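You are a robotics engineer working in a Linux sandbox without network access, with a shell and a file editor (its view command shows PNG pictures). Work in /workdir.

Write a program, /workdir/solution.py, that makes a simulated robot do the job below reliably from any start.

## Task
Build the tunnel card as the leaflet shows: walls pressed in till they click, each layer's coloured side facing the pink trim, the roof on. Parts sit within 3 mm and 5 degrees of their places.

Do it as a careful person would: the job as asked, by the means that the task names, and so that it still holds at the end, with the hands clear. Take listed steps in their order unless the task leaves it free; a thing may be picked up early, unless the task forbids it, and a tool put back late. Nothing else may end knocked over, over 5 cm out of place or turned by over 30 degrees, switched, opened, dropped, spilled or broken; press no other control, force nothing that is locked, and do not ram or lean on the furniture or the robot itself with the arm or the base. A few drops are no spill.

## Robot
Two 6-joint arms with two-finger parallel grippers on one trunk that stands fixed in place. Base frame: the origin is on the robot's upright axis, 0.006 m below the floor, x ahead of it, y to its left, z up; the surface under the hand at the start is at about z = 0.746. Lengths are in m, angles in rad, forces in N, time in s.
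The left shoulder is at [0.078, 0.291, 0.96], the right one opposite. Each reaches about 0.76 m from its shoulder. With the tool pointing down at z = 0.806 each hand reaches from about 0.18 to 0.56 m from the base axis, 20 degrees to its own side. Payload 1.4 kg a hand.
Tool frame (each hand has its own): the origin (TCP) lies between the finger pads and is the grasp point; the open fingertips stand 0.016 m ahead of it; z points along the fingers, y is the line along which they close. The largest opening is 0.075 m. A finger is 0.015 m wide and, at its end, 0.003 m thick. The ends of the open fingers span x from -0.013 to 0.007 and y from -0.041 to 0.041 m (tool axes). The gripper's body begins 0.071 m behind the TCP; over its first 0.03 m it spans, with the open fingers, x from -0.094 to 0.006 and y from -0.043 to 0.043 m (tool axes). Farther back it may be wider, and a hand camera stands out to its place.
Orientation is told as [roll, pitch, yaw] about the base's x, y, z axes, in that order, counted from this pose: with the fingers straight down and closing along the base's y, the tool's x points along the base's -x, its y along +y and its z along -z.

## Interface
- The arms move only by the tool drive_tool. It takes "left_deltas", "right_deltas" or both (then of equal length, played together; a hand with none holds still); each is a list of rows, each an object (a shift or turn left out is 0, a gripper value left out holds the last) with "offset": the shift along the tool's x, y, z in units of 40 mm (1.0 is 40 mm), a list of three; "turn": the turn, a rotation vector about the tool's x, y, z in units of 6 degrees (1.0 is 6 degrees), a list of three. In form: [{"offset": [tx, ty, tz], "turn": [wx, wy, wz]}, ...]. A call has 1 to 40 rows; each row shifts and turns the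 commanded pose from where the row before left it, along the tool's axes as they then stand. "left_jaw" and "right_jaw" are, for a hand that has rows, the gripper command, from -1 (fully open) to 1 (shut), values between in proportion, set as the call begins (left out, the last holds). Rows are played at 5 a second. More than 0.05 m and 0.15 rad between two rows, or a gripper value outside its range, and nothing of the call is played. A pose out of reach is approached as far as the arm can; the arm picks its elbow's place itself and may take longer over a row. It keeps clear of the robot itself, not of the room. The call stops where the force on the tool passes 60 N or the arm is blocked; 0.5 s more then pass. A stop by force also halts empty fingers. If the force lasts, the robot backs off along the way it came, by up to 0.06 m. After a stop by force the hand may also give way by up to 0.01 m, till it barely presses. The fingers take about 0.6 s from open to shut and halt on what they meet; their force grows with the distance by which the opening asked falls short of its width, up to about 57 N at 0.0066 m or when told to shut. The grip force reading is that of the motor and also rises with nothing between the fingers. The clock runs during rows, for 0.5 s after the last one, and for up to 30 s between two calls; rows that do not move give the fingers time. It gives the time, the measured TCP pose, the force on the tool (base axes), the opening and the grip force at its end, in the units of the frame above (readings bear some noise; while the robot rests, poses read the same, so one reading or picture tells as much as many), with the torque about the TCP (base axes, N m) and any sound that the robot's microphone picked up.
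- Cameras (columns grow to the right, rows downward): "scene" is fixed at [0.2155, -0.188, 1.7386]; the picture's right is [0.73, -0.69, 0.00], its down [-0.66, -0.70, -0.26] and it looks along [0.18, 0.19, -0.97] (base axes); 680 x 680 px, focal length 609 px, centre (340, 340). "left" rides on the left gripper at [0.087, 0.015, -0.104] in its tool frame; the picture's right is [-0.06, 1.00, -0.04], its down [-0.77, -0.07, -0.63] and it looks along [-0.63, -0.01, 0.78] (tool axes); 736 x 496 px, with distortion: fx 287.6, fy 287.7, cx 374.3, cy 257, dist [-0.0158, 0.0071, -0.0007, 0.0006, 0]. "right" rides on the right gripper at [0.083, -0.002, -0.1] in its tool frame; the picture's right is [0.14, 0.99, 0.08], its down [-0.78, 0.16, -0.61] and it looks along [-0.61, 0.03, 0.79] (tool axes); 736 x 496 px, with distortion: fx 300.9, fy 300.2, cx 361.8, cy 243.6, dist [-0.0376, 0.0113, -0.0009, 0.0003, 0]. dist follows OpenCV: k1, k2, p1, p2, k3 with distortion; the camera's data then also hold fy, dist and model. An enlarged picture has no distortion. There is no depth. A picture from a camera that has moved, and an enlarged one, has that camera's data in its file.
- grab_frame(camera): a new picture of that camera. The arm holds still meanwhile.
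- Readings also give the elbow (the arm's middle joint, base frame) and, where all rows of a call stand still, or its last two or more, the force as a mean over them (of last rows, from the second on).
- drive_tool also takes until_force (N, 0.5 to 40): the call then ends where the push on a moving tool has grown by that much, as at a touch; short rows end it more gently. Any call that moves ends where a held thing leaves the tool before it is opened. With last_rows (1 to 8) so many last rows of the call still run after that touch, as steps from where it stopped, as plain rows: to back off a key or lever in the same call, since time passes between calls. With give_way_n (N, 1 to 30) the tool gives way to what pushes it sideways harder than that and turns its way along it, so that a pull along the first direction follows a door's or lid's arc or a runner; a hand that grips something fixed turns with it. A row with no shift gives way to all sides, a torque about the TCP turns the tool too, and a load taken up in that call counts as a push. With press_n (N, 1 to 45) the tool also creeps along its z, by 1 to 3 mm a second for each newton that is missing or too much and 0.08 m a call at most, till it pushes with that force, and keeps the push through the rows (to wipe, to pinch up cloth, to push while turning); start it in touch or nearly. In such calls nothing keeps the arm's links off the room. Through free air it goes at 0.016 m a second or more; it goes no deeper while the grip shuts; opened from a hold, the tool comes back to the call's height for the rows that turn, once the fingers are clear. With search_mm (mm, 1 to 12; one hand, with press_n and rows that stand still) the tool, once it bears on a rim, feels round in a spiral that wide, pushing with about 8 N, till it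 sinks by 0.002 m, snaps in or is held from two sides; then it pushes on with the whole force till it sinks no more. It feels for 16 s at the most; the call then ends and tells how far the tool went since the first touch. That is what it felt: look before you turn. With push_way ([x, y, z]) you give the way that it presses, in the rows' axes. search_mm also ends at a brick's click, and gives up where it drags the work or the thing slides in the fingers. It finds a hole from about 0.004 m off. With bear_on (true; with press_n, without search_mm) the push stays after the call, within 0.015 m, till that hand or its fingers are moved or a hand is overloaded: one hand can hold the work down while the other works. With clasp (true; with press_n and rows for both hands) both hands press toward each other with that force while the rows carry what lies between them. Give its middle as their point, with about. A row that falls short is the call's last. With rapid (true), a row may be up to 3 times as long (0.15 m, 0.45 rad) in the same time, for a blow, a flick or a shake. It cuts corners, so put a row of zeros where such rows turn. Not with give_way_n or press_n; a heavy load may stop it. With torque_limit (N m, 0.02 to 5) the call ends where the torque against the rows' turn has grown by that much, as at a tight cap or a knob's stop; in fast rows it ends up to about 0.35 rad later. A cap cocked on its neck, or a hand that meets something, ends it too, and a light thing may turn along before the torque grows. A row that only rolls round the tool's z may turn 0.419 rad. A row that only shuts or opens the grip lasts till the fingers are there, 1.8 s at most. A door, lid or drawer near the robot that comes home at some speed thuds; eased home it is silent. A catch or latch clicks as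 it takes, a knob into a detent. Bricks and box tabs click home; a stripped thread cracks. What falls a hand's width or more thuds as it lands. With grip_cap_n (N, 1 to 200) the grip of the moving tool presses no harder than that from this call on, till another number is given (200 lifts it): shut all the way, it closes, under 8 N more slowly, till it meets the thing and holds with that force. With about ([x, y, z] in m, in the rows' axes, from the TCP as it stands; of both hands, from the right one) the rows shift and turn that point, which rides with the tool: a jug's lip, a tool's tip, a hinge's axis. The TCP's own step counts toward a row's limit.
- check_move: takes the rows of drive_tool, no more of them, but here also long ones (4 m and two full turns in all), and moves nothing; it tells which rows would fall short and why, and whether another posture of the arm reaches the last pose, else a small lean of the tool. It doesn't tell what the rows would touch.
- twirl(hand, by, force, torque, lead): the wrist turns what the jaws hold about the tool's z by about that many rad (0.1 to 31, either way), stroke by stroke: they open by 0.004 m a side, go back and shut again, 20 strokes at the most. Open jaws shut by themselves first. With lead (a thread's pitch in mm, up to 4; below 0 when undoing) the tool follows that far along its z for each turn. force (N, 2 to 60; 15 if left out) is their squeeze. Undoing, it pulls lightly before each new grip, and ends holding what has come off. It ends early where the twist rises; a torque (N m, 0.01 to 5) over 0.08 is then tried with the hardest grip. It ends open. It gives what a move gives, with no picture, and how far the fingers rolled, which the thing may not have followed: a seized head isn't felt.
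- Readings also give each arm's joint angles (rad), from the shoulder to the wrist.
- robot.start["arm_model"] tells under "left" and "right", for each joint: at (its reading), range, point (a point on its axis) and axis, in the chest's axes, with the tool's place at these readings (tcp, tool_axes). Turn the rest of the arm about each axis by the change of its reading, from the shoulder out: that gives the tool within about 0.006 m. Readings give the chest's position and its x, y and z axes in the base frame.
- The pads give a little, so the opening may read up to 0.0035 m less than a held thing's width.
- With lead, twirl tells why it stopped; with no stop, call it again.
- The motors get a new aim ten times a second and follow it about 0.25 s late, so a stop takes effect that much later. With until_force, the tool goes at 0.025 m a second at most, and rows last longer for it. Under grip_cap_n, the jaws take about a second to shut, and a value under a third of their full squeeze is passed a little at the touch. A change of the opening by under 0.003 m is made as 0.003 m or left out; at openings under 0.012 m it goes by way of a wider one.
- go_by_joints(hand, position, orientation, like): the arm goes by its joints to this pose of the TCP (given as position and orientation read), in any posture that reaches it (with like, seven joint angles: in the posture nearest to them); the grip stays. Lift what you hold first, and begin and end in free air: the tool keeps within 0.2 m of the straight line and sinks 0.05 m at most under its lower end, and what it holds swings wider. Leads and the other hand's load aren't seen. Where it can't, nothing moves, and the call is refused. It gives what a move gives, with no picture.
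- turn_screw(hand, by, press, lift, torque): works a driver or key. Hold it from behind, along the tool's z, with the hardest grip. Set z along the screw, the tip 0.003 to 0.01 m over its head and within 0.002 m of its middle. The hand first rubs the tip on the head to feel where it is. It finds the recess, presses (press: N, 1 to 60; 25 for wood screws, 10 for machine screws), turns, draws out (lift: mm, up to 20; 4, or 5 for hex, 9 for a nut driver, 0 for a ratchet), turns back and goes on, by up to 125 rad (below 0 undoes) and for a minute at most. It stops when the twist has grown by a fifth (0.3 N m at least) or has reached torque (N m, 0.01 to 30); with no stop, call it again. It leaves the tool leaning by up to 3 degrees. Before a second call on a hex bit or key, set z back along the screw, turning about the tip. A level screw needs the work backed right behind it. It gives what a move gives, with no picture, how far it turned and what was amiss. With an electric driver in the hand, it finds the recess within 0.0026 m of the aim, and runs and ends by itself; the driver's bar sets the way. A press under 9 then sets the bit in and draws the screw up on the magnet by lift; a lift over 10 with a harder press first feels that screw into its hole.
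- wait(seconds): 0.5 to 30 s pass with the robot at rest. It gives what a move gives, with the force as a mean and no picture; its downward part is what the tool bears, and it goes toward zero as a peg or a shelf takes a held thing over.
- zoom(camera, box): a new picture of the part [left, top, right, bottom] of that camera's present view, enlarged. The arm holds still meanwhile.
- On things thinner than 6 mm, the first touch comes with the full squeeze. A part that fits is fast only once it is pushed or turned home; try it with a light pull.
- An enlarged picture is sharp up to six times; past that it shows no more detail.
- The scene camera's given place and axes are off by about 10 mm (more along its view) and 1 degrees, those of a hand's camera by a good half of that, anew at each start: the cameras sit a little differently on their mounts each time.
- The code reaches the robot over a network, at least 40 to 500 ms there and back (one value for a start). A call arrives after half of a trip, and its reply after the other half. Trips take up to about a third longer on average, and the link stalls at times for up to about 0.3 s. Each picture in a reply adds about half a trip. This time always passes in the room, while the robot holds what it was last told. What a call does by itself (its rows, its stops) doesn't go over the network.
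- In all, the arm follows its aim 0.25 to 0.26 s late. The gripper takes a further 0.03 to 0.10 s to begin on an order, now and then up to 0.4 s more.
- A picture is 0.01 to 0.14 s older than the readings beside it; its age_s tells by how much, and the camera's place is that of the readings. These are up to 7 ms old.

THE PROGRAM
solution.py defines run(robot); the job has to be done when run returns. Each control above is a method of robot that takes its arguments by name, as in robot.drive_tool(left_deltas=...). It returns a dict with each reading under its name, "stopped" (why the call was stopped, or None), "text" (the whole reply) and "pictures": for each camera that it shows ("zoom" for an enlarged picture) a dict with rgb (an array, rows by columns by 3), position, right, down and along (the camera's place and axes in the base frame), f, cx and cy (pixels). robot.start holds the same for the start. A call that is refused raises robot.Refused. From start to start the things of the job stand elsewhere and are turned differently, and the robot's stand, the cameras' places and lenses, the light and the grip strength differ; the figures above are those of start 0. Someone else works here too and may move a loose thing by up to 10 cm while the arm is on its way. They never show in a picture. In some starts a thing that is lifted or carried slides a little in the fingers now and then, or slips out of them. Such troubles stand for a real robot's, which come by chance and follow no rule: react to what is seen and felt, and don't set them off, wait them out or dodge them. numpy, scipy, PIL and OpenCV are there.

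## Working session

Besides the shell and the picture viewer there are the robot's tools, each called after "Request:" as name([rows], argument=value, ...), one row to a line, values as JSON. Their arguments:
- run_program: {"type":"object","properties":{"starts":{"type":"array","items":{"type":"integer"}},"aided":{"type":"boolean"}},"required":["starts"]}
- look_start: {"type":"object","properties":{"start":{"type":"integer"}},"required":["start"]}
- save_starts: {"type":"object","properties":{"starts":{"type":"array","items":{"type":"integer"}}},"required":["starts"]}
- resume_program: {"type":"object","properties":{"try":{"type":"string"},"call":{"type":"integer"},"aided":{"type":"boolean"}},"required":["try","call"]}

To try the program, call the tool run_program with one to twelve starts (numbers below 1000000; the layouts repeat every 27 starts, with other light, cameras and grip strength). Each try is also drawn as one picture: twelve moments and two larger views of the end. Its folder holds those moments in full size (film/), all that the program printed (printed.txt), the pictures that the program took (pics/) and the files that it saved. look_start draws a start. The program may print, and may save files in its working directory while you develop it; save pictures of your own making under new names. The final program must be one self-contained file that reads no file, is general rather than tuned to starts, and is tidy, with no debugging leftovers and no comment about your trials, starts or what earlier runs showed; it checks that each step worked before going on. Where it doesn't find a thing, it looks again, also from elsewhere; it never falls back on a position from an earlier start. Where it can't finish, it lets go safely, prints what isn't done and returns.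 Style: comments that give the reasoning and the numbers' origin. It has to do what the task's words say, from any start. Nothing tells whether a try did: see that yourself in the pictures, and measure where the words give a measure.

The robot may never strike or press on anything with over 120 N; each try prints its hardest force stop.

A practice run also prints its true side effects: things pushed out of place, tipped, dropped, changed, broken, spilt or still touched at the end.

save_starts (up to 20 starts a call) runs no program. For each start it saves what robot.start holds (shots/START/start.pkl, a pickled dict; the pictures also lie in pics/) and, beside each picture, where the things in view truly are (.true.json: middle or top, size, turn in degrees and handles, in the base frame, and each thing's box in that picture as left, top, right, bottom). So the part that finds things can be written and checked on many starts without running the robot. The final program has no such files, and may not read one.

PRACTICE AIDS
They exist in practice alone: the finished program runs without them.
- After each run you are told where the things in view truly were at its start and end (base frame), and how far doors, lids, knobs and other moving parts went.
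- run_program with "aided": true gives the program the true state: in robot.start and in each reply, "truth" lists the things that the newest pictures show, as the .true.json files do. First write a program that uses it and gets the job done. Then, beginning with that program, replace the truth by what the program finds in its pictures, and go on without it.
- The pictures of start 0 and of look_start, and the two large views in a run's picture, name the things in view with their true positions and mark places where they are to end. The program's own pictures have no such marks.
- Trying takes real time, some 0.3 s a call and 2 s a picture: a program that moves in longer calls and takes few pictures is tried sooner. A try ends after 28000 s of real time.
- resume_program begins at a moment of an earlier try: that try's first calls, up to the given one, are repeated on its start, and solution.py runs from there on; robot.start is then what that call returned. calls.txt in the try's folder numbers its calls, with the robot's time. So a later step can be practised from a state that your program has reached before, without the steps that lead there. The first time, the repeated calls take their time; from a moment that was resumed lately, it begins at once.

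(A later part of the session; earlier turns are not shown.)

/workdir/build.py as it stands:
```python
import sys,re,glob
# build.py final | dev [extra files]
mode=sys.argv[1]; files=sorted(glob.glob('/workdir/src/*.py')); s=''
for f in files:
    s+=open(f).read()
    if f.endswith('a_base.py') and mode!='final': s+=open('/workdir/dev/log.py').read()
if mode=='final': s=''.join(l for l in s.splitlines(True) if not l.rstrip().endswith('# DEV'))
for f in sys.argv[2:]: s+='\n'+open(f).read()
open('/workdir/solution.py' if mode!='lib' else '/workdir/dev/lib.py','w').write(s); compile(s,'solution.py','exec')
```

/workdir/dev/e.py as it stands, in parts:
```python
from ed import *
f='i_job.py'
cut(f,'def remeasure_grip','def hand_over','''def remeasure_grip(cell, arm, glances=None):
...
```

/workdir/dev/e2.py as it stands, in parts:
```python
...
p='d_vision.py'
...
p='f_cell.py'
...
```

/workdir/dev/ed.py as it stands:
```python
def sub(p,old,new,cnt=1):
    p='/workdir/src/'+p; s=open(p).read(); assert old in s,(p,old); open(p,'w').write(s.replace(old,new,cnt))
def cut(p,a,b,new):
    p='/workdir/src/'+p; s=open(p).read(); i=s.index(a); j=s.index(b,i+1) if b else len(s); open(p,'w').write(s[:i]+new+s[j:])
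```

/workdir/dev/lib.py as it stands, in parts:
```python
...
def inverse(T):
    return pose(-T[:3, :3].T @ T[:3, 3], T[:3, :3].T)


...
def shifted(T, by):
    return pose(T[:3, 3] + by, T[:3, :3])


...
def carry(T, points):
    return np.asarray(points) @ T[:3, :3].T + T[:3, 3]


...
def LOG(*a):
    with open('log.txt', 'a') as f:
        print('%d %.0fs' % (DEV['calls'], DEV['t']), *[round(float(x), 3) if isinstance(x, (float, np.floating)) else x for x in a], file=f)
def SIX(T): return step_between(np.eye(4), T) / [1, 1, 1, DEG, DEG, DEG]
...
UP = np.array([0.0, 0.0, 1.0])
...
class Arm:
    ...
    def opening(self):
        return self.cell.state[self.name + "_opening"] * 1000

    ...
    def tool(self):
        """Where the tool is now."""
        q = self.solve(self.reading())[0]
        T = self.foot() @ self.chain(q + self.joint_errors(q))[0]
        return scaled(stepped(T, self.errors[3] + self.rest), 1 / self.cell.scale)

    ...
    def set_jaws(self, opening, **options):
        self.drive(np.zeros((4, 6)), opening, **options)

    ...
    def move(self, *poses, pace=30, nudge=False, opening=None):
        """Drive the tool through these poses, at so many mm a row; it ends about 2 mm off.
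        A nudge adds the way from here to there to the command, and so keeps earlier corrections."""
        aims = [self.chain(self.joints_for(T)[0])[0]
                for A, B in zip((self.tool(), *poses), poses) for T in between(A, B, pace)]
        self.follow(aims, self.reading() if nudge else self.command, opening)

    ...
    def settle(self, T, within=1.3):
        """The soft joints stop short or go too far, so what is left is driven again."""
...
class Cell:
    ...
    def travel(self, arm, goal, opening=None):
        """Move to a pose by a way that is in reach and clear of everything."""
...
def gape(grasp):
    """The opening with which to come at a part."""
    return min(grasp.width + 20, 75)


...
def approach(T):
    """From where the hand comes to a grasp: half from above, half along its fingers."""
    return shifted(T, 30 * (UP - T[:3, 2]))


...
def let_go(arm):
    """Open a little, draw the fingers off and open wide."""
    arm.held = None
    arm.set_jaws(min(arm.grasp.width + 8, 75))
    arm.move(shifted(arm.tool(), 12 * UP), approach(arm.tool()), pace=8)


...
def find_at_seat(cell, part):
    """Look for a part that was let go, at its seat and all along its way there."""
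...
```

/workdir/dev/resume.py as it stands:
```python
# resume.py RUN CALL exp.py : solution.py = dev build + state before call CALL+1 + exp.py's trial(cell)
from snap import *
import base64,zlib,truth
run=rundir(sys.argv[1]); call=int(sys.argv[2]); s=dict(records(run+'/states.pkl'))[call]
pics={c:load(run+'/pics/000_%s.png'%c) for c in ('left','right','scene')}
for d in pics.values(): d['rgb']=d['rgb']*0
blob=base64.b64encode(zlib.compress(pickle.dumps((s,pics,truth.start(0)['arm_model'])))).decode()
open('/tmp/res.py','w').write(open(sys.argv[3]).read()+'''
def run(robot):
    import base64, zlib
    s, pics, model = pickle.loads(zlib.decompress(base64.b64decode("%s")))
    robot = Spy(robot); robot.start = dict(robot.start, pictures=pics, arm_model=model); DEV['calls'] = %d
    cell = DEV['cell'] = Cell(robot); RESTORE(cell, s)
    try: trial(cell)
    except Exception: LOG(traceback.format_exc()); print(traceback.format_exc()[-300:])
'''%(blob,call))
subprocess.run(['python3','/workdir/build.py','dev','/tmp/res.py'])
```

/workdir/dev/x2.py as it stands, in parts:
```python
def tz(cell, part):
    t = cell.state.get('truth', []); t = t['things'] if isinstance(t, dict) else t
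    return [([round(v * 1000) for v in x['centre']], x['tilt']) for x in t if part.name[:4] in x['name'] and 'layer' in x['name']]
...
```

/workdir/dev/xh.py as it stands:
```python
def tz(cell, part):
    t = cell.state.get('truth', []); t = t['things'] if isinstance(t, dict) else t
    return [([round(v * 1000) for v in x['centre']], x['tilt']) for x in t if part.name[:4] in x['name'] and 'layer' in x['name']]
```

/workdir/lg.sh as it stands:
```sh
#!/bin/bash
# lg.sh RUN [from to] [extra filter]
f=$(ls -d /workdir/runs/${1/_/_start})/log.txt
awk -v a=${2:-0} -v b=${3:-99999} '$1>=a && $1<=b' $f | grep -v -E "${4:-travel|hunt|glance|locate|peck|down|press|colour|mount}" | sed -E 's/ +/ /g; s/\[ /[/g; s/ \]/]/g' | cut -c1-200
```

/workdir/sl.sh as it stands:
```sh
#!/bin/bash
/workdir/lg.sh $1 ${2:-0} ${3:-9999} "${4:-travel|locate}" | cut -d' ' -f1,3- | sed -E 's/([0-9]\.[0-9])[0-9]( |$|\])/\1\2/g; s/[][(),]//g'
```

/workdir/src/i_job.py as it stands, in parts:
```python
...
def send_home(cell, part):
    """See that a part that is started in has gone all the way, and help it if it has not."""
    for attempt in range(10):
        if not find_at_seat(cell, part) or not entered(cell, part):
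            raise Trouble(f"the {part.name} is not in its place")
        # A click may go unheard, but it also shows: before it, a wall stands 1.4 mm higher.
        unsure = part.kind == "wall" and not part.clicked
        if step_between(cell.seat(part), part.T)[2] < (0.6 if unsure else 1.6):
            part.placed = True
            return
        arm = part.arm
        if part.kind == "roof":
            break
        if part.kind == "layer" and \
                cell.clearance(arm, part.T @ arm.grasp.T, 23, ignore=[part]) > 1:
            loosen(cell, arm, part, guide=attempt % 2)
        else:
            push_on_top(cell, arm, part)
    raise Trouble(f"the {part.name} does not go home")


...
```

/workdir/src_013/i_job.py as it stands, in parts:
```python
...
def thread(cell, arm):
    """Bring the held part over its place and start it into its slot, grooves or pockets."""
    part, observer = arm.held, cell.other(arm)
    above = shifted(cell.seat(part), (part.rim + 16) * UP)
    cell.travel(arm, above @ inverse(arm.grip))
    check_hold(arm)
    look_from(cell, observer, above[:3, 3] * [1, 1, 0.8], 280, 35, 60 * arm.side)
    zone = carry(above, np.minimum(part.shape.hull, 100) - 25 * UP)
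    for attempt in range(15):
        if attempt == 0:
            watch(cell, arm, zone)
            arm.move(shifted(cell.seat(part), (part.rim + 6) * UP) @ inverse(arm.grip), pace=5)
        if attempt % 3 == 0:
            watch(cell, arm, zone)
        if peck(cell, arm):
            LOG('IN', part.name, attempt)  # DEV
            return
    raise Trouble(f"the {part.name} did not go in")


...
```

Request:
resume_program(try="runs/018_start0", call=210, aided=true)

```text
start 0: the program ran to its end; ended at 377 s after 42 calls; force stops 0; side effects: none; picture: runs/036_start0/film.png
truly, at the start (base frame, m): orange sky layer middle [0.38, -0.215, 0.797], turned -94.0 degrees; purple hill layer middle [0.57, 0.143, 0.79], turned -94.0 degrees; teal tree layer middle [0.4, 0.155, 0.793], turned -94.0 degrees; pink tulip layer middle [0.461, -0.22, 0.796], turned -94.0 degrees; cream window layer middle [0.483, 0.149, 0.798], turned -94.0 degrees; tunnel card roof middle [0.549, -0.272, 0.767], turned 83.0 degrees; white grooved wall middle [0.511, 0.269, 0.805], turned 86.0 degrees; white grooved wall middle [0.409, -0.339, 0.805], turned 86.0 degrees; tunnel card base middle [0.472, -0.036, 0.76], turned -94.0 degrees; blue project board middle [0.47, -0.036, 0.759], turned -94.0 degrees
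truly, at the end (base frame, m): orange sky layer middle [0.5, -0.039, 0.809], turned -94.0 degrees; purple hill layer middle [0.49, -0.038, 0.802], turned -94.0 degrees; teal tree layer middle [0.482, -0.038, 0.804], turned -94.0 degrees; pink tulip layer middle [0.461, -0.22, 0.796], turned -94.0 degrees; cream window layer middle [0.483, 0.149, 0.798], turned -94.0 degrees; tunnel card roof middle [0.549, -0.272, 0.767], turned 83.0 degrees; white grooved wall middle [0.485, 0.024, 0.809], turned 85.0 degrees; white grooved wall middle [0.476, -0.099, 0.809], turned 85.0 degrees; tunnel card base middle [0.473, -0.037, 0.76], turned -94.0 degrees; blue project board middle [0.47, -0.036, 0.759], turned -94.0 degrees; tunnel card leaflet middle [0.754, -0.031, 0.879], turned -92.0 degrees
```

```bash
cd /workdir; ./sl.sh 036_0 0 999 "travel|glance|locate|scan|peck" | cut -c1-90 | head -60
```

```text
214 PLACED teal layer 0.892 0.3 0.5 65.5 2.1 -0.5 -0.4 base 0.3 -0.0 0.5
222 LOOSEN teal layer 0.3 0.0 72.6 0.1 0.0 -0.0
228 PLACED teal layer 0.783 0.2 0.2 73.0 0.1 0.4 -0.1 base 1.4 -1.3 -0.3
244 LOOSEN teal layer 2.4 1.2 67.2 0.5 -0.5 0.2
252 PLACED teal layer 0.695 1.2 -1.2 0.3 0.5 0.1 0.2 base 1.4 -1.3 -0.3
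```

```bash
cd /workdir/dev && cat xh.py > x2.py && cat >> x2.py <<'E'
def trial(cell):
    part = next(p for p in cell.parts if not p.placed)
    part.arm = arm = min(cell.arms, key=lambda a: np.linalg.norm(a.tool()[:3, 3] - carry(part.T, 80 * UP)))
    arm.grasp = min(part.grasps, key=lambda g: np.linalg.norm(SIX(arm.grip @ g.T)))
    if arm.held: let_go(arm)
    find_at_seat(cell, part)
    T = part.T @ arm.grasp.T
    cell.travel(arm, approach(T), gape(arm.grasp)); arm.move(T, pace=6); arm.settle(T); arm.set_jaws(7)
    LOG('W', 0, tz(cell, part), arm.opening())
    for a in (4, -4, 6, -6, 8, -8, 10, -10, 0):
        arm.move(shifted(T, a * part.T[:3, 0]), pace=2)
        LOG('W', a, SIX(inverse(T) @ arm.tool())[:3], tz(cell, part))
    let_go(arm); find_at_seat(cell, part)
E
python3 resume.py 018_0 210 x2.py
```

```text
(no output)
```

Request:
resume_program(try="runs/018_start0", call=210, aided=true)

```text
start 0: the program ran to its end; ended at 358 s after 23 calls; force stops 0; side effects: none; picture: runs/037_start0/film.png
truly, at the start (base frame, m): orange sky layer middle [0.38, -0.215, 0.797], turned -94.0 degrees; purple hill layer middle [0.57, 0.143, 0.79], turned -94.0 degrees; teal tree layer middle [0.4, 0.155, 0.793], turned -94.0 degrees; pink tulip layer middle [0.461, -0.22, 0.796], turned -94.0 degrees; cream window layer middle [0.483, 0.149, 0.798], turned -94.0 degrees; tunnel card roof middle [0.549, -0.272, 0.767], turned 83.0 degrees; white grooved wall middle [0.511, 0.269, 0.805], turned 86.0 degrees; white grooved wall middle [0.409, -0.339, 0.805], turned 86.0 degrees; tunnel card base middle [0.472, -0.036, 0.76], turned -94.0 degrees; blue project board middle [0.47, -0.036, 0.759], turned -94.0 degrees
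truly, at the end (base frame, m): orange sky layer middle [0.498, -0.038, 0.809], turned -94.0 degrees; purple hill layer middle [0.489, -0.036, 0.802], turned -93.0 degrees; teal tree layer middle [0.479, -0.036, 0.87], turned -94.0 degrees; pink tulip layer middle [0.461, -0.22, 0.796], turned -94.0 degrees; cream window layer middle [0.483, 0.149, 0.798], turned -94.0 degrees; tunnel card roof middle [0.549, -0.272, 0.767], turned 83.0 degrees; white grooved wall middle [0.484, 0.025, 0.809], turned 86.0 degrees; white grooved wall middle [0.476, -0.097, 0.809], turned 86.0 degrees; tunnel card base middle [0.472, -0.036, 0.76], turned -94.0 degrees; blue project board middle [0.47, -0.036, 0.759], turned -94.0 degrees; tunnel card leaflet middle [0.754, -0.031, 0.879], turned -92.0 degrees
```

```bash
cd /workdir; ./sl.sh 037_0 0 999 "travel|glance|locate|scan" | cut -c1-90 | head -60; cd dev; python3 resume.py 028_17 218 x2.py
```

```text
214 PLACED teal layer 0.892 0.3 0.5 65.5 2.1 -0.5 -0.4 base 0.3 -0.0 0.5
218 W 0 480 -36 870 2 6.6
219 W 4 -1.7 -3.6 0.9 481 -36 870 3
220 W -4 2.0 4.7 1.6 479 -36 870 3
221 W 6 -0.8 -6.6 0.3 482 -36 870 4
222 W -6 1.4 6.9 0.3 478 -36 870 4
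223 W 8 0.3 -9.3 0.7 483 -36 870 6
224 W -8 1.9 7.1 2.5 478 -36 870 4
225 W 10 -0.4 -9.6 0.8 484 -36 870 6
226 W -10 2.2 8.4 2.6 477 -35 870 4
227 W 0 -0.4 -0.3 0.4 479 -36 870 2
233 PLACED teal layer 0.8 0.6 0.5 65.4 2.3 -1.0 -0.4 base 0.3 -0.0 0.5
```

Request:
resume_program(try="runs/028_start17", call=218, aided=true)

```text
start 17: the program ran to its end; ended at 341 s after 23 calls; force stops 0; side effects: none; picture: runs/038_start17/film.png
truly, at the start (base frame, m): orange sky layer middle [0.329, -0.18, 0.785], turned -93.0 degrees; purple hill layer middle [0.507, 0.168, 0.778], turned -93.0 degrees; teal tree layer middle [0.344, 0.176, 0.781], turned -93.0 degrees; pink tulip layer middle [0.409, -0.184, 0.784], turned -93.0 degrees; cream window layer middle [0.422, 0.172, 0.786], turned -93.0 degrees; tunnel card roof middle [0.493, -0.241, 0.756], turned 72.0 degrees; white grooved wall middle [0.448, 0.288, 0.792], turned 87.0 degrees; white grooved wall middle [0.361, -0.299, 0.792], turned 87.0 degrees; tunnel card base middle [0.416, -0.006, 0.749], turned -93.0 degrees; blue project board middle [0.414, -0.006, 0.748], turned -93.0 degrees; tunnel card leaflet middle [0.676, 0.045, 0.868], turned -94.0 degrees
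truly, at the end (base frame, m): orange sky layer middle [0.435, -0.008, 0.796], turned -93.0 degrees; purple hill layer middle [0.428, -0.008, 0.862], turned -93.0 degrees; teal tree layer middle [0.344, 0.176, 0.781], turned -93.0 degrees; pink tulip layer middle [0.409, -0.184, 0.784], turned -93.0 degrees; cream window layer middle [0.422, 0.172, 0.786], turned -93.0 degrees; tunnel card roof middle [0.493, -0.241, 0.756], turned 72.0 degrees; white grooved wall middle [0.42, 0.051, 0.797], turned 88.0 degrees; white grooved wall middle [0.414, -0.066, 0.797], turned 87.0 degrees; tunnel card base middle [0.409, -0.007, 0.749], turned -93.0 degrees; blue project board middle [0.414, -0.006, 0.748], turned -93.0 degrees; tunnel card leaflet middle [0.676, 0.045, 0.868], turned -94.0 degrees
```

```bash
cd /workdir; ./sl.sh 038_17 0 999 "travel|glance|locate|scan|peck" | cut -c1-90 | head -60
```

```text
222 PLACED purple layer 0.945 -0.4 0.2 78.0 -0.8 2.8 -0.3 base -6.9 -1.0 0.2
226 W 0 428 -7 863 3 6.6
227 W 4 -1.2 4.0 -0.2 430 -7 862 4
228 W -4 1.1 -4.4 2.2 428 -7 862 3
229 W 6 -1.3 5.6 -0.7 431 -8 862 5
230 W -6 0.6 -6.5 1.4 427 -7 862 2
231 W 8 -1.0 7.7 -0.7 432 -8 862 5
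232 W -8 1.0 -7.7 1.5 426 -8 862 1
233 W 10 -0.7 11.0 -0.7 434 -8 861 7
234 W -10 1.0 -9.7 1.1 424 -8 862 0
235 W 0 -0.7 0.3 0.1 428 -8 862 3
241 PLACED purple layer 0.864 -1.0 -1.6 69.5 1.2 2.9 -1.3 base -6.9 -1. 0.2
```

```bash
cd /workdir; sed -i 's/    for attempt in range(10):\n        if not find_at_seat/X/' src/i_job.py; python3 - <<'E'
import sys; sys.path.insert(0,'dev')
from ed import *
sub('i_job.py','''    for attempt in range(10):
        if not find_at_seat''','''    for attempt in range(15):
        if not find_at_seat''')
sub('i_job.py','guide=attempt % 2','guide=attempt % 3 > 0')
E
python3 build.py dev
```

```text
(no output)
```

Request:
run_program(starts=[22,23,24,25,26,43,41,37,39,40,42,46], aided=true)

```text
start 22: the program ran to its end; ended at 639 s after 395 calls; force stops 0; side effects: none; picture: runs/039_start22/film.png
truly, at the start (base frame, m): orange sky layer middle [0.411, -0.312, 0.788], turned -90.0 degrees; purple hill layer middle [0.576, 0.062, 0.781], turned -90.0 degrees; teal tree layer middle [0.404, 0.061, 0.783], turned -90.0 degrees; pink tulip layer middle [0.495, -0.312, 0.787], turned -90.0 degrees; cream window layer middle [0.487, 0.061, 0.789], turned -90.0 degrees; tunnel card roof middle [0.583, -0.341, 0.758], turned -90.0 degrees; white grooved wall middle [0.507, 0.184, 0.796], turned 90.0 degrees; white grooved wall middle [0.451, -0.435, 0.796], turned 90.0 degrees; tunnel card base middle [0.491, -0.125, 0.75], turned -90.0 degrees; blue project board middle [0.489, -0.125, 0.749], turned -90.0 degrees
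truly, at the end (base frame, m): orange sky layer middle [0.517, -0.123, 0.8], turned -89.0 degrees; purple hill layer middle [0.507, -0.123, 0.793], turned -89.0 degrees; teal tree layer middle [0.498, -0.123, 0.795], turned -89.0 degrees; pink tulip layer middle [0.487, -0.123, 0.799], turned -89.0 degrees; cream window layer middle [0.478, -0.124, 0.801], turned -89.0 degrees; tunnel card roof middle [0.497, -0.123, 0.851], turned 91.0 degrees; white grooved wall middle [0.496, -0.061, 0.8], turned 91.0 degrees; white grooved wall middle [0.498, -0.185, 0.8], turned 91.0 degrees; tunnel card base middle [0.489, -0.123, 0.75], turned -89.0 degrees; blue project board middle [0.489, -0.125, 0.749], turned -90.0 degrees
The tunnel card is built.

start 23: the program ran to its end; ended at 596 s after 336 calls; force stops 0; side effects: none; picture: runs/039_start23/film.png
truly, at the start (base frame, m): orange sky layer middle [0.37, -0.154, 0.781], turned -87.0 degrees; purple hill layer middle [0.514, 0.219, 0.774], turned -87.0 degrees; teal tree layer middle [0.346, 0.21, 0.777], turned -87.0 degrees; pink tulip layer middle [0.451, -0.15, 0.78], turned -87.0 degrees; cream window layer middle [0.428, 0.214, 0.782], turned -87.0 degrees; tunnel card roof middle [0.546, -0.182, 0.752], turned 92.0 degrees; white grooved wall middle [0.454, 0.336, 0.789], turned 92.0 degrees; white grooved wall middle [0.414, -0.272, 0.789], turned 93.0 degrees; tunnel card base middle [0.439, 0.032, 0.744], turned -87.0 degrees; blue project board middle [0.437, 0.032, 0.743], turned -87.0 degrees
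truly, at the end (base frame, m): orange sky layer middle [0.466, 0.032, 0.793], turned -87.0 degrees; purple hill layer middle [0.457, 0.032, 0.786], turned -88.0 degrees; teal tree layer middle [0.45, 0.031, 0.788], turned -89.0 degrees; pink tulip layer middle [0.451, -0.15, 0.78], turned -87.0 degrees; cream window layer middle [0.428, 0.214, 0.782], turned -87.0 degrees; tunnel card roof middle [0.546, -0.182, 0.752], turned 92.0 degrees; white grooved wall middle [0.445, 0.091, 0.793], turned 92.0 degrees; white grooved wall middle [0.45, -0.03, 0.793], turned 92.0 degrees; tunnel card base middle [0.44, 0.03, 0.744], turned -87.0 degrees; blue project board middle [0.437, 0.032, 0.743], turned -87.0 degrees
Setback: the teal layer is not in its place.
Setback: the teal layer is not in its place.
Setback: the teal layer can't be taken where it is.
Setback: the teal layer can't be taken where it is.
Setback: the teal layer is not in its place.
Not built in: teal layer, pink layer, cream layer, roof

start 24: the program ran to its end; ended at 380 s after 262 calls; force stops 0; side effects: none; picture: runs/039_start24/film.png
truly, at the start (base frame, m): orange sky layer middle [0.414, -0.203, 0.8], turned -93.0 degrees; purple hill layer middle [0.602, 0.166, 0.792], turned -93.0 degrees; teal tree layer middle [0.428, 0.174, 0.795], turned -93.0 degrees; pink tulip layer middle [0.5, -0.207, 0.799], turned -93.0 degrees; cream window layer middle [0.511, 0.17, 0.801], turned -93.0 degrees; tunnel card roof middle [0.596, -0.242, 0.769], turned -139.0 degrees; white grooved wall middle [0.538, 0.292, 0.807], turned 87.0 degrees; white grooved wall middle [0.462, -0.301, 0.807], turned -87.0 degrees; tunnel card base middle [0.506, -0.019, 0.761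], turned -93.0 degrees; blue project board middle [0.504, -0.018, 0.76], turned -93.0 degrees
truly, at the end (base frame, m): orange sky layer middle [0.518, -0.012, 0.812], turned -90.0 degrees; purple hill layer middle [0.509, -0.009, 0.88], turned -90.0 degrees; teal tree layer middle [0.409, 0.177, 0.795], turned -90.0 degrees; pink tulip layer middle [0.493, -0.2, 0.799], turned -90.0 degrees; cream window layer middle [0.491, 0.176, 0.801], turned -90.0 degrees; tunnel card roof middle [0.591, -0.232, 0.769], turned -137.0 degrees; white grooved wall middle [0.499, 0.05, 0.811], turned 89.0 degrees; white grooved wall middle [0.499, -0.075, 0.811], turned -90.0 degrees; tunnel card base middle [0.491, -0.012, 0.761], turned -90.0 degrees; blue project board middle [0.49, -0.012, 0.76], turned -90.0 degrees
Setback: no free way for the left arm.
Setback: the purple layer is not to be seen in the fingers.
Setback: the purple layer is not to be seen in the fingers.
Setback: the purple layer is not to be seen in the fingers.
Setback: the purple layer is not in its place.
Not built in: purple layer, teal layer, pink layer, cream layer, roof

start 25: the program ran to its end; ended at 585 s after 329 calls; force stops 0; side effects: none; picture: runs/039_start25/film.png
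truly, at the start (base frame, m): orange sky layer middle [0.349, -0.226, 0.8], turned -90.0 degrees; purple hill layer middle [0.517, 0.152, 0.792], turned -90.0 degrees; teal tree layer middle [0.343, 0.153, 0.795], turned -90.0 degrees; pink tulip layer middle [0.432, -0.226, 0.798], turned -90.0 degrees; cream window layer middle [0.426, 0.152, 0.8], turned -90.0 degrees; tunnel card roof middle [0.521, -0.265, 0.769], turned 121.0 degrees; white grooved wall middle [0.457, 0.251, 0.807], turned 89.0 degrees; white grooved wall middle [0.387, -0.351, 0.807], turned 90.0 degrees; tunnel card base middle [0.429, -0.037, 0.761], turned -90.0 degrees; blue project board middle [0.427, -0.037, 0.76], turned -90.0 degrees; tunnel card leaflet middle [0.7, -0.028, 0.88], turned -92.0 degrees
truly, at the end (base frame, m): orange sky layer middle [0.457, -0.035, 0.812], turned -90.0 degrees; purple hill layer middle [0.446, -0.035, 0.804], turned -90.0 degrees; teal tree layer middle [0.437, -0.035, 0.807], turned -90.0 degrees; pink tulip layer middle [0.427, -0.035, 0.81], turned -90.0 degrees; cream window layer middle [0.417, -0.035, 0.812], turned -90.0 degrees; tunnel card roof middle [0.437, -0.036, 0.864], turned -90.0 degrees; white grooved wall middle [0.437, 0.027, 0.811], turned 90.0 degrees; white grooved wall middle [0.437, -0.098, 0.811], turned 90.0 degrees; tunnel card base middle [0.429, -0.036, 0.761], turned -90.0 degrees; blue project board middle [0.427, -0.037, 0.76], turned -90.0 degrees
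Setback: the cream layer has been moved.
The tunnel card is built.

start 26: the program ran to its end; ended at 529 s after 327 calls; force stops 0; side effects: none; picture: runs/039_start26/film.png
truly, at the start (base frame, m): orange sky layer middle [0.446, -0.106, 0.796], turned -84.0 degrees; purple hill layer middle [0.564, 0.268, 0.789], turned -84.0 degrees; teal tree layer middle [0.4, 0.249, 0.792], turned -84.0 degrees; pink tulip layer middle [0.525, -0.097, 0.795], turned -84.0 degrees; cream window layer middle [0.481, 0.258, 0.797], turned -84.0 degrees; tunnel card roof middle [0.622, -0.123, 0.767], turned 65.0 degrees; white grooved wall middle [0.485, 0.377, 0.804], turned 96.0 degrees; white grooved wall middle [0.496, -0.219, 0.804], turned 96.0 degrees; tunnel card base middle [0.502, 0.08, 0.76], turned -84.0 degrees; blue project board middle [0.5, 0.08, 0.759], turned -84.0 degrees
truly, at the end (base frame, m): orange sky layer middle [0.527, 0.082, 0.808], turned -83.0 degrees; purple hill layer middle [0.518, 0.082, 0.801], turned -83.0 degrees; teal tree layer middle [0.51, 0.08, 0.803], turned -83.0 degrees; pink tulip layer middle [0.5, 0.079, 0.806], turned -83.0 degrees; cream window layer middle [0.491, 0.078, 0.808], turned -83.0 degrees; tunnel card roof middle [0.51, 0.081, 0.857], turned 97.0 degrees; white grooved wall middle [0.502, 0.139, 0.807], turned 97.0 degrees; white grooved wall middle [0.516, 0.021, 0.807], turned 97.0 degrees; tunnel card base middle [0.502, 0.079, 0.76], turned -83.0 degrees; blue project board middle [0.5, 0.08, 0.759], turned -84.0 degrees
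Setback: the teal layer is not in its place.
The tunnel card is built.

start 43: the program ran to its end; ended at 407 s after 189 calls; force stops 0; side effects: tunnel floor tipped; tunnel floor on the floor; tunnel wall0 on the floor; tunnel wall1 on the floor; tunnel sky on the floor; tunnel hill is still touched; picture: runs/039_start43/film.png
truly, at the start (base frame, m): orange sky layer middle [0.435, -0.304, 0.802], turned -95.0 degrees; purple hill layer middle [0.631, 0.058, 0.794], turned -95.0 degrees; teal tree layer middle [0.459, 0.072, 0.797], turned -95.0 degrees; pink tulip layer middle [0.517, -0.31, 0.8], turned -95.0 degrees; cream window layer middle [0.541, 0.065, 0.802], turned -95.0 degrees; tunnel card roof middle [0.602, -0.372, 0.771], turned 105.0 degrees; white grooved wall middle [0.572, 0.186, 0.809], turned 85.0 degrees; white grooved wall middle [0.463, -0.43, 0.809], turned 85.0 degrees; tunnel card base middle [0.529, -0.123, 0.763], turned -95.0 degrees; blue project board middle [0.527, -0.123, 0.762], turned -95.0 degrees
truly, at the end (base frame, m): orange sky layer middle [0.571, 0.123, 0.011], turned -96.0 degrees; purple hill layer middle [0.424, -0.091, 1.058], turned -108.0 degrees; teal tree layer middle [0.423, -0.05, 0.797], turned -97.0 degrees; pink tulip layer middle [0.425, -0.446, 0.776], turned -89.0 degrees; cream window layer middle [0.469, -0.075, 0.776], turned -99.0 degrees; tunnel card roof middle [0.503, -0.508, 0.768], turned 66.0 degrees; white grooved wall middle [0.409, 0.2, 0.039], turned 67.0 degrees; white grooved wall middle [0.36, 0.085, 0.039], turned 67.0 degrees; blue project board middle [0.486, -0.247, 0.762], turned -97.0 degrees
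Setback: no free way for the right arm.
Setback: the base is not to be seen.
Setback: the base is not to be seen.
Setback: the left arm finds no view of the board.
Setback: the base is not to be seen.
Setback: no free way for the right arm.
Setback: no free way for the right arm.
Setback: no free way for the right arm.
Setback: no free way for the right arm.
Setback: no free way for the right arm.
Not built in: purple layer, teal layer, pink layer, cream layer, roof

start 41: the program ran to its end; ended at 630 s after 382 calls; force stops 0; side effects: none; picture: runs/039_start41/film.png
truly, at the start (base frame, m): orange sky layer middle [0.449, -0.263, 0.786], turned -90.0 degrees; purple hill layer middle [0.607, 0.101, 0.779], turned -90.0 degrees; teal tree layer middle [0.44, 0.1, 0.781], turned -90.0 degrees; pink tulip layer middle [0.529, -0.263, 0.785], turned -90.0 degrees; cream window layer middle [0.522, 0.1, 0.787], turned -90.0 degrees; tunnel card roof middle [0.605, -0.302, 0.757], turned -65.0 degrees; white grooved wall middle [0.539, 0.22, 0.793], turned 90.0 degrees; white grooved wall middle [0.496, -0.355, 0.793], turned 93.0 degrees; beech feed block middle [0.443, 0.731, 0.763], turned -93.0 degrees; black bearing clamp middle [0.455, 0.779, 0.744], turned -86.0 degrees; black hand wheel middle [0.591, 0.679, 0.78], turned -90.0 degrees
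truly, at the end (base frame, m): orange sky layer middle [0.553, -0.082, 0.798], turned -90.0 degrees; purple hill layer middle [0.544, -0.082, 0.791], turned -90.0 degrees; teal tree layer middle [0.536, -0.082, 0.793], turned -91.0 degrees; pink tulip layer middle [0.529, -0.263, 0.785], turned -90.0 degrees; cream window layer middle [0.522, 0.1, 0.787], turned -90.0 degrees; tunnel card roof middle [0.605, -0.302, 0.757], turned -65.0 degrees; white grooved wall middle [0.535, -0.022, 0.797], turned 90.0 degrees; white grooved wall middle [0.534, -0.142, 0.797], turned 90.0 degrees; tunnel card base middle [0.527, -0.082, 0.749], turned -90.0 degrees; blue project board middle [0.522, -0.081, 0.748], turned -90.0 degrees
Setback: the teal layer is not in its place.
Setback: the teal layer is not in its place.
Setback: the teal layer is not in its place.
Setback: the teal layer is not in its place.
Setback: the teal layer is not in its place.
Not built in: teal layer, pink layer, cream layer, roof

start 37: the program ran to its end; ended at 515 s after 297 calls; force stops 0; side effects: none; picture: runs/039_start37/film.png
truly, at the start (base frame, m): orange sky layer middle [0.403, -0.275, 0.792], turned -90.0 degrees; purple hill layer middle [0.56, 0.076, 0.785], turned -90.0 degrees; teal tree layer middle [0.399, 0.076, 0.788], turned -90.0 degrees; pink tulip layer middle [0.482, -0.275, 0.791], turned -90.0 degrees; cream window layer middle [0.476, 0.076, 0.793], turned -90.0 degrees; tunnel card roof middle [0.566, -0.302, 0.764], turned 90.0 degrees; white grooved wall middle [0.496, 0.166, 0.799], turned 98.0 degrees; white grooved wall middle [0.441, -0.39, 0.799], turned 90.0 degrees; tunnel card base middle [0.479, -0.099, 0.756],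 turned -90.0 degrees; blue project board middle [0.478, -0.099, 0.755], turned -90.0 degrees
truly, at the end (base frame, m): orange sky layer middle [0.503, -0.101, 0.803], turned -89.0 degrees; purple hill layer middle [0.494, -0.1, 0.796], turned -89.0 degrees; teal tree layer middle [0.485, -0.1, 0.799], turned -89.0 degrees; pink tulip layer middle [0.476, -0.101, 0.802], turned -89.0 degrees; cream window layer middle [0.467, -0.101, 0.804], turned -89.0 degrees; tunnel card roof middle [0.485, -0.101, 0.852], turned -89.0 degrees; white grooved wall middle [0.484, -0.042, 0.803], turned 90.0 degrees; white grooved wall middle [0.485, -0.159, 0.803], turned 91.0 degrees; tunnel card base middle [0.477, -0.101, 0.756], turned -89.0 degrees; blue project board middle [0.478, -0.099, 0.755], turned -90.0 degrees
The tunnel card is built.

start 39: the program ran to its end; ended at 528 s after 310 calls; force stops 0; side effects: none; picture: runs/039_start39/film.png
truly, at the start (base frame, m): orange sky layer middle [0.361, -0.2, 0.791], turned -96.0 degrees; purple hill layer middle [0.561, 0.148, 0.784], turned -96.0 degrees; teal tree layer middle [0.393, 0.165, 0.786], turned -96.0 degrees; pink tulip layer middle [0.444, -0.208, 0.79], turned -96.0 degrees; cream window layer middle [0.473, 0.157, 0.792], turned -95.0 degrees; tunnel card roof middle [0.537, -0.25, 0.761], turned 73.0 degrees; white grooved wall middle [0.506, 0.274, 0.798], turned 84.0 degrees; white grooved wall middle [0.373, -0.322, 0.798], turned 83.0 degrees; tunnel card base middle [0.459, -0.026, 0.754], turned -96.0 degrees; blue project board middle [0.457, -0.025, 0.753], turned -96.0 degrees; beech feed block middle [0.458, 0.771, 0.766], turned -140.0 degrees
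truly, at the end (base frame, m): orange sky layer middle [0.486, -0.03, 0.802], turned -97.0 degrees; purple hill layer middle [0.477, -0.028, 0.795], turned -96.0 degrees; teal tree layer middle [0.468, -0.027, 0.798], turned -96.0 degrees; pink tulip layer middle [0.458, -0.026, 0.801], turned -97.0 degrees; cream window layer middle [0.449, -0.025, 0.803], turned -97.0 degrees; tunnel card roof middle [0.468, -0.028, 0.853], turned 83.0 degrees; white grooved wall middle [0.474, 0.032, 0.802], turned 84.0 degrees; white grooved wall middle [0.461, -0.088, 0.802], turned 83.0 degrees; tunnel card base middle [0.46, -0.027, 0.754], turned -97.0 degrees; blue project board middle [0.457, -0.025, 0.753], turned -96.0 degrees
The tunnel card is built.

start 40: the program ran to its end; ended at 449 s after 305 calls; force stops 0; side effects: none; picture: runs/039_start40/film.png
truly, at the start (base frame, m): orange sky layer middle [0.307, -0.314, 0.8], turned -94.0 degrees; purple hill layer middle [0.5, 0.045, 0.793], turned -94.0 degrees; teal tree layer middle [0.329, 0.057, 0.795], turned -94.0 degrees; pink tulip layer middle [0.39, -0.32, 0.799], turned -94.0 degrees; cream window layer middle [0.412, 0.051, 0.801], turned -94.0 degrees; tunnel card roof middle [0.459, -0.375, 0.769], turned 69.0 degrees; white grooved wall middle [0.44, 0.171, 0.807], turned 86.0 degrees; white grooved wall middle [0.342, -0.412, 0.807], turned 82.0 degrees; tunnel card base middle [0.4, -0.135, 0.762], turned -94.0 degrees; blue project board middle [0.399, -0.134, 0.761], turned -94.0 degrees; tunnel card leaflet middle [0.693, -0.119, 0.881], turned -93.0 degrees
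truly, at the end (base frame, m): orange sky layer middle [0.426, -0.136, 0.812], turned -94.0 degrees; purple hill layer middle [0.417, -0.135, 0.804], turned -94.0 degrees; teal tree layer middle [0.407, -0.134, 0.807], turned -93.0 degrees; pink tulip layer middle [0.398, -0.133, 0.81], turned -94.0 degrees; cream window layer middle [0.388, -0.133, 0.812], turned -93.0 degrees; tunnel card roof middle [0.407, -0.135, 0.863], turned 87.0 degrees; white grooved wall middle [0.411, -0.073, 0.811], turned 86.0 degrees; white grooved wall middle [0.404, -0.196, 0.811], turned 86.0 degrees; tunnel card base middle [0.399, -0.134, 0.762], turned -93.0 degrees; blue project board middle [0.399, -0.134, 0.761], turned -94.0 degrees; beech feed block middle [0.369, 0.649, 0.774], turned -87.0 degrees
The tunnel card is built.

start 42: the program ran to its end; ended at 436 s after 288 calls; force stops 0; side effects: none; picture: runs/039_start42/film.png
truly, at the start (base frame, m): orange sky layer middle [0.391, -0.24, 0.782], turned -85.0 degrees; purple hill layer middle [0.514, 0.127, 0.775], turned -85.0 degrees; teal tree layer middle [0.352, 0.112, 0.777], turned -85.0 degrees; pink tulip layer middle [0.468, -0.232, 0.781], turned -85.0 degrees; cream window layer middle [0.429, 0.119, 0.782], turned -85.0 degrees; tunnel card roof middle [0.554, -0.252, 0.753], turned -85.0 degrees; white grooved wall middle [0.438, 0.236, 0.789], turned 95.0 degrees; white grooved wall middle [0.438, -0.352, 0.789], turned 95.0 degrees; tunnel card base middle [0.449, -0.057, 0.746], turned -85.0 degrees; blue project board middle [0.447, -0.057, 0.745], turned -85.0 degrees
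truly, at the end (base frame, m): orange sky layer middle [0.475, -0.054, 0.793], turned -84.0 degrees; purple hill layer middle [0.466, -0.055, 0.786], turned -85.0 degrees; teal tree layer middle [0.459, -0.056, 0.788], turned -85.0 degrees; pink tulip layer middle [0.447, -0.057, 0.792], turned -84.0 degrees; cream window layer middle [0.439, -0.058, 0.794], turned -85.0 degrees; tunnel card roof middle [0.457, -0.056, 0.841], turned 96.0 degrees; white grooved wall middle [0.451, 0.002, 0.793], turned 96.0 degrees; white grooved wall middle [0.462, -0.115, 0.793], turned 96.0 degrees; tunnel card base middle [0.449, -0.057, 0.746], turned -84.0 degrees; blue project board middle [0.447, -0.057, 0.745], turned -85.0 degrees; beech feed block middle [0.315, 0.664, 0.759], turned -24.0 degrees
The tunnel card is built.

start 46: the program ran to its end; ended at 463 s after 339 calls; force stops 0; side effects: none; picture: runs/039_start46/film.png
truly, at the start (base frame, m): orange sky layer middle [0.376, -0.235, 0.788], turned -85.0 degrees; purple hill layer middle [0.51, 0.158, 0.78], turned -85.0 degrees; teal tree layer middle [0.337, 0.142, 0.783], turned -85.0 degrees; pink tulip layer middle [0.46, -0.227, 0.786], turned -85.0 degrees; cream window layer middle [0.42, 0.15, 0.789], turned -85.0 degrees; tunnel card roof middle [0.552, -0.249, 0.757], turned -62.0 degrees; white grooved wall middle [0.43, 0.276, 0.795], turned 95.0 degrees; white grooved wall middle [0.426, -0.356, 0.795], turned 95.0 degrees; tunnel card base middle [0.44, -0.039, 0.749], turned -85.0 degrees; blue project board middle [0.438, -0.039, 0.748], turned -85.0 degrees; tunnel card leaflet middle [0.714, 0.107, 0.868], turned -86.0 degrees
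truly, at the end (base frame, m): orange sky layer middle [0.471, -0.036, 0.8], turned -84.0 degrees; purple hill layer middle [0.46, -0.037, 0.792], turned -84.0 degrees; teal tree layer middle [0.451, -0.038, 0.795], turned -84.0 degrees; pink tulip layer middle [0.441, -0.039, 0.798], turned -84.0 degrees; cream window layer middle [0.432, -0.04, 0.8], turned -84.0 degrees; tunnel card roof middle [0.451, -0.037, 0.852], turned 96.0 degrees; white grooved wall middle [0.445, 0.025, 0.799], turned 96.0 degrees; white grooved wall middle [0.457, -0.1, 0.799], turned 95.0 degrees; tunnel card base middle [0.443, -0.039, 0.749], turned -84.0 degrees; blue project board middle [0.438, -0.039, 0.748], turned -85.0 degrees
The tunnel card is built.
```

```bash
cd /workdir; python3 dev/sum.py 039 | cut -c1-700
```

```text
22 lef:0 P27/1/1 w76(0.85 -5 -1 -0 -0 0 -0) rig:1 P24/1/1 ora:1 wide187(0.33) wide187(0.526) w187(0.77 0 -3 3 0 -0 0) pur:0 tea:0 p244(0.96 0.1 0.5 16.3 0.8 0.1 -0.3) P6/2/0 p258(0.73 -0.8 0.3 0.2 -0.1 1.2 0.0) w286(0.83 -3 -0 1 0 0 -1) pin:1 w353(0.79 -4 0 0 -0 0 -1) cre:1 wide362(0.283) w373(0.89 0 6 1 -0 -1 0) roo:0 P6/1/0
23 lef:1 P12/1/1 rig:0 P21/1/1 ora:0 pur:0 w211(0.67 -3 -1 2 -1 0 -0) tea:0 p217(0.89 0.4 1.6 83.6 -0.3 -0.6 0.9) loosen p230(0.92 -0.0 1.1 89.7 0.1 -0.1 0.7) loosen p256(0.60 3.4 0.8 0.4 -0.5 -0.1 -1.1) !256<teal layer is not in its place> p269(0.63 1.6 1.7 3.2 -0.3 -0.7 -1.0) p275(0.68 -1.2 0.6 7.6 0.2 2.0 0.1) P6/4/0 p289(0.60 4.2 1.9 0.4 -0.7 0.0 -1.3) !289<teal layer is not in its place> p302(0.56 2.0 1.6 4.0 -0.1 -1.0 -1.1) !302<teal layer can't be taken where it> p315(0.60 2.1 1.6 3.9 -0.5 -0.9 -1.3) !315<teal layer can't be taken where it> p328(0.56 1.8 1.2 4.3 0.4 -1.0 -0.7) p334(0.54 1.8 1.2 4.3 0.3 -1.0 -0.8) !334<teal layer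 is not in its place>
24 lef:1 P15/2/1 rig:0 P18/1/1 ora:0 !153<free way for the left arm> wide158(0.458) w159(0.49 -4 0 -0 -0 -0 1) w161(0.43 -5 -1 -3 0 -0 0) !161<purple layer is not to be seen> wide167(0.6) w167(0.72 -3 -10 -1 -4 2 -1) w170(0.64 -7 0 1 0 0 3) w186(0.70 -7 -1 1 0 -0 2) w201(0.55 -4 -0 -2 -1 2 -1) !201<purple layer is not to be seen> w207(0.65 -3 2 -2 0 2 -1) w210(0.85 -4 -1 -2 -1 0 -1) w226(0.53 -4 0 1 -0 -0 -1) !226<purple layer is not to be seen> w232(0.70 -3 1 1 0 2 -1) w235(0.67 -3 0 -2 0 0 -0) w252(0.71 -3 -0 -0 -0 0 -0) pur:0 p260(0.38 1.1 0.3 49.6 -0.8 -1.9 -2.3) !260<purple layer is not in its place>
25 lef:0 P6/0/1 rig:1 P9/1/1 ora:1 pur:0 tea:0 pin:0 !251<cream layer has been moved> cre:0 roo:0 P6/0/0
26 lef:1 P15/1/1 rig:0 P12/1/1 ora:0 pur:0 tea:0 p205(0.70 2.7 1.0 0.5 -1.4 0.1 -1.9) !205<teal layer is not in its place> p218(0.66 1.3 1.3 2.9 0.2 -0.6 -0.3) p224(0.67 1.3 1.3 2.9 0.2 -0.6 -0.3) P6/10/0 p237(0.61 1.8 -0.1 0.8 -0.1 0.0 -0.3) pin:0 cre:0 w307(0.93 -0 0 -5 -4 -0 0) roo:0 P6/2/0
37 lef:0 P36/3/1 w79(0.83 -4 0 0 0 0 0) rig:0 P21/1/1 ora:0 pur:0 tea:0 p199(0.81 1.4 -0.1 0.1 -0.2 -0.1 -0.6) pin:0 cre:0 w271(0.86 -0 4 0 0 -0 0) roo:0 P6/3/0
39 lef:0 P18/1/1 rig:0 P18/1/1 ora:0 pur:0 w194(0.77 -3 0 1 -0 0 1) tea:0 p200(0.84 0.0 -0.2 58.5 1.6 0.7 0.3) loosen p214(0.81 1.3 0.1 0.3 -0.1 -0.4 -0.4) pin:0 p242(0.88 -1.3 0.9 0.1 0.0 0.6 0.0) cre:0 roo:0 P6/1/0
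40 lef:0 P9/0/1 rig:0 P12/1/1 ora:0 pur:0 tea:0 w206(0.43 8 -0 -0 1 -0 4) pin:1 cre:0 p259(0.97 -0.2 0.9 67.0 2.5 -0.5 0.1) loosen roo:0 P6/1/0
41 w38(0.75 0 0 -2 -0 -2 -0) lef:0 P30/1/1 rig:1 P30/2/1 ora:0 wide158(0.565) wide170(0.0) wide170(0.134) wide170(0.231) pur:0 wide187(0.375) wide187(0.478) wide187(0.301) tea:0 p221(0.91 0.2 0.4 53.0 1.4 -0.1 0.3) loosen p236(0.66 2.1 -0.8 0.4 -0.4 -0.0 -1.2) !236<teal layer is not in its place> p249(0.76 1.0 1.2 2.1 0.4 -0.4 -0.3) p255(0.76 1.0 1.2 2.1 0.4 -0.4 -0.3) P6/11/0 p269(0.75 1.9 -1.1 0.1 -0.6 0.0 -1.3) !269<teal layer is not in its place> p282(0.77 0.6 1.2 2.0 0.3 -0.3 -0.5) p288(0.77 0.7 1.2 1.9 0.2 -0.3 -0.5) P6/12/0 p301(0.67 2.3 -1.0 0.5 -0.6 0.1 -1.4) !301<teal layer is not in its place> p314(0.74 1.0 1.4 2.5 0.7 -0.4 -0.1) p320(0.73 1.0 1.4 2.5 0.7 -0.4 -0.1) P6/13/0 p333(0
42 lef:0 P12/1/1 w71(0.92 2 0 -6 0 -1 0) rig:0 P15/0/1 ora:0 pur:1 tea:0 p195(0.69 1.4 -0.5 0.4 0.1 0.2 -0.4) pin:0 cre:0 roo:0 P6/1/0
43 lef:1 P3/3/1 w86(0.75 3 0 -6 0 -2 -0) rig:0 P12/1/1 ora:0 !152<free way for the right arm> thud155 wide157(0.124) wide157(0.617) wide157(0.2) wide159(0.04) wide160(0.061) wide160(0.35) wide160(0.126) !160<base is not to be seen> wide165(0.506) wide166(0.042) !166<base is not to be seen> wide171(0.606) wide171(0.606) wide171(0.242) wide173(0.215) wide173(0.608) wide173(0.289) wide175(0.453) wide175(0.429) wide175(0.228) wide177(0.508) wide177(0.563) wide177(0.25) !177<left arm finds no view of the> wide182(0.613) wide182(0.612) wide182(0.239) wide184(0.465) wide184(0.489) wide184(0.212) wide187(0.069) wide187(0.122) wide187(0.182) !187<base is not to be seen> !188<free way for the right ar
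46 lef:0 P18/1/1 rig:0 P21/1/1 ora:0 pur:0 tea:1 p207(0.96 0.4 0.2 31.4 0.9 -0.1 -0.2) loosen pin:0 w279(0.35 0 -0 -0 -0 -0 -1) cre:1 w316(0.92 -0 -3 -0 0 0 0) roo:0 P6/1/0
```

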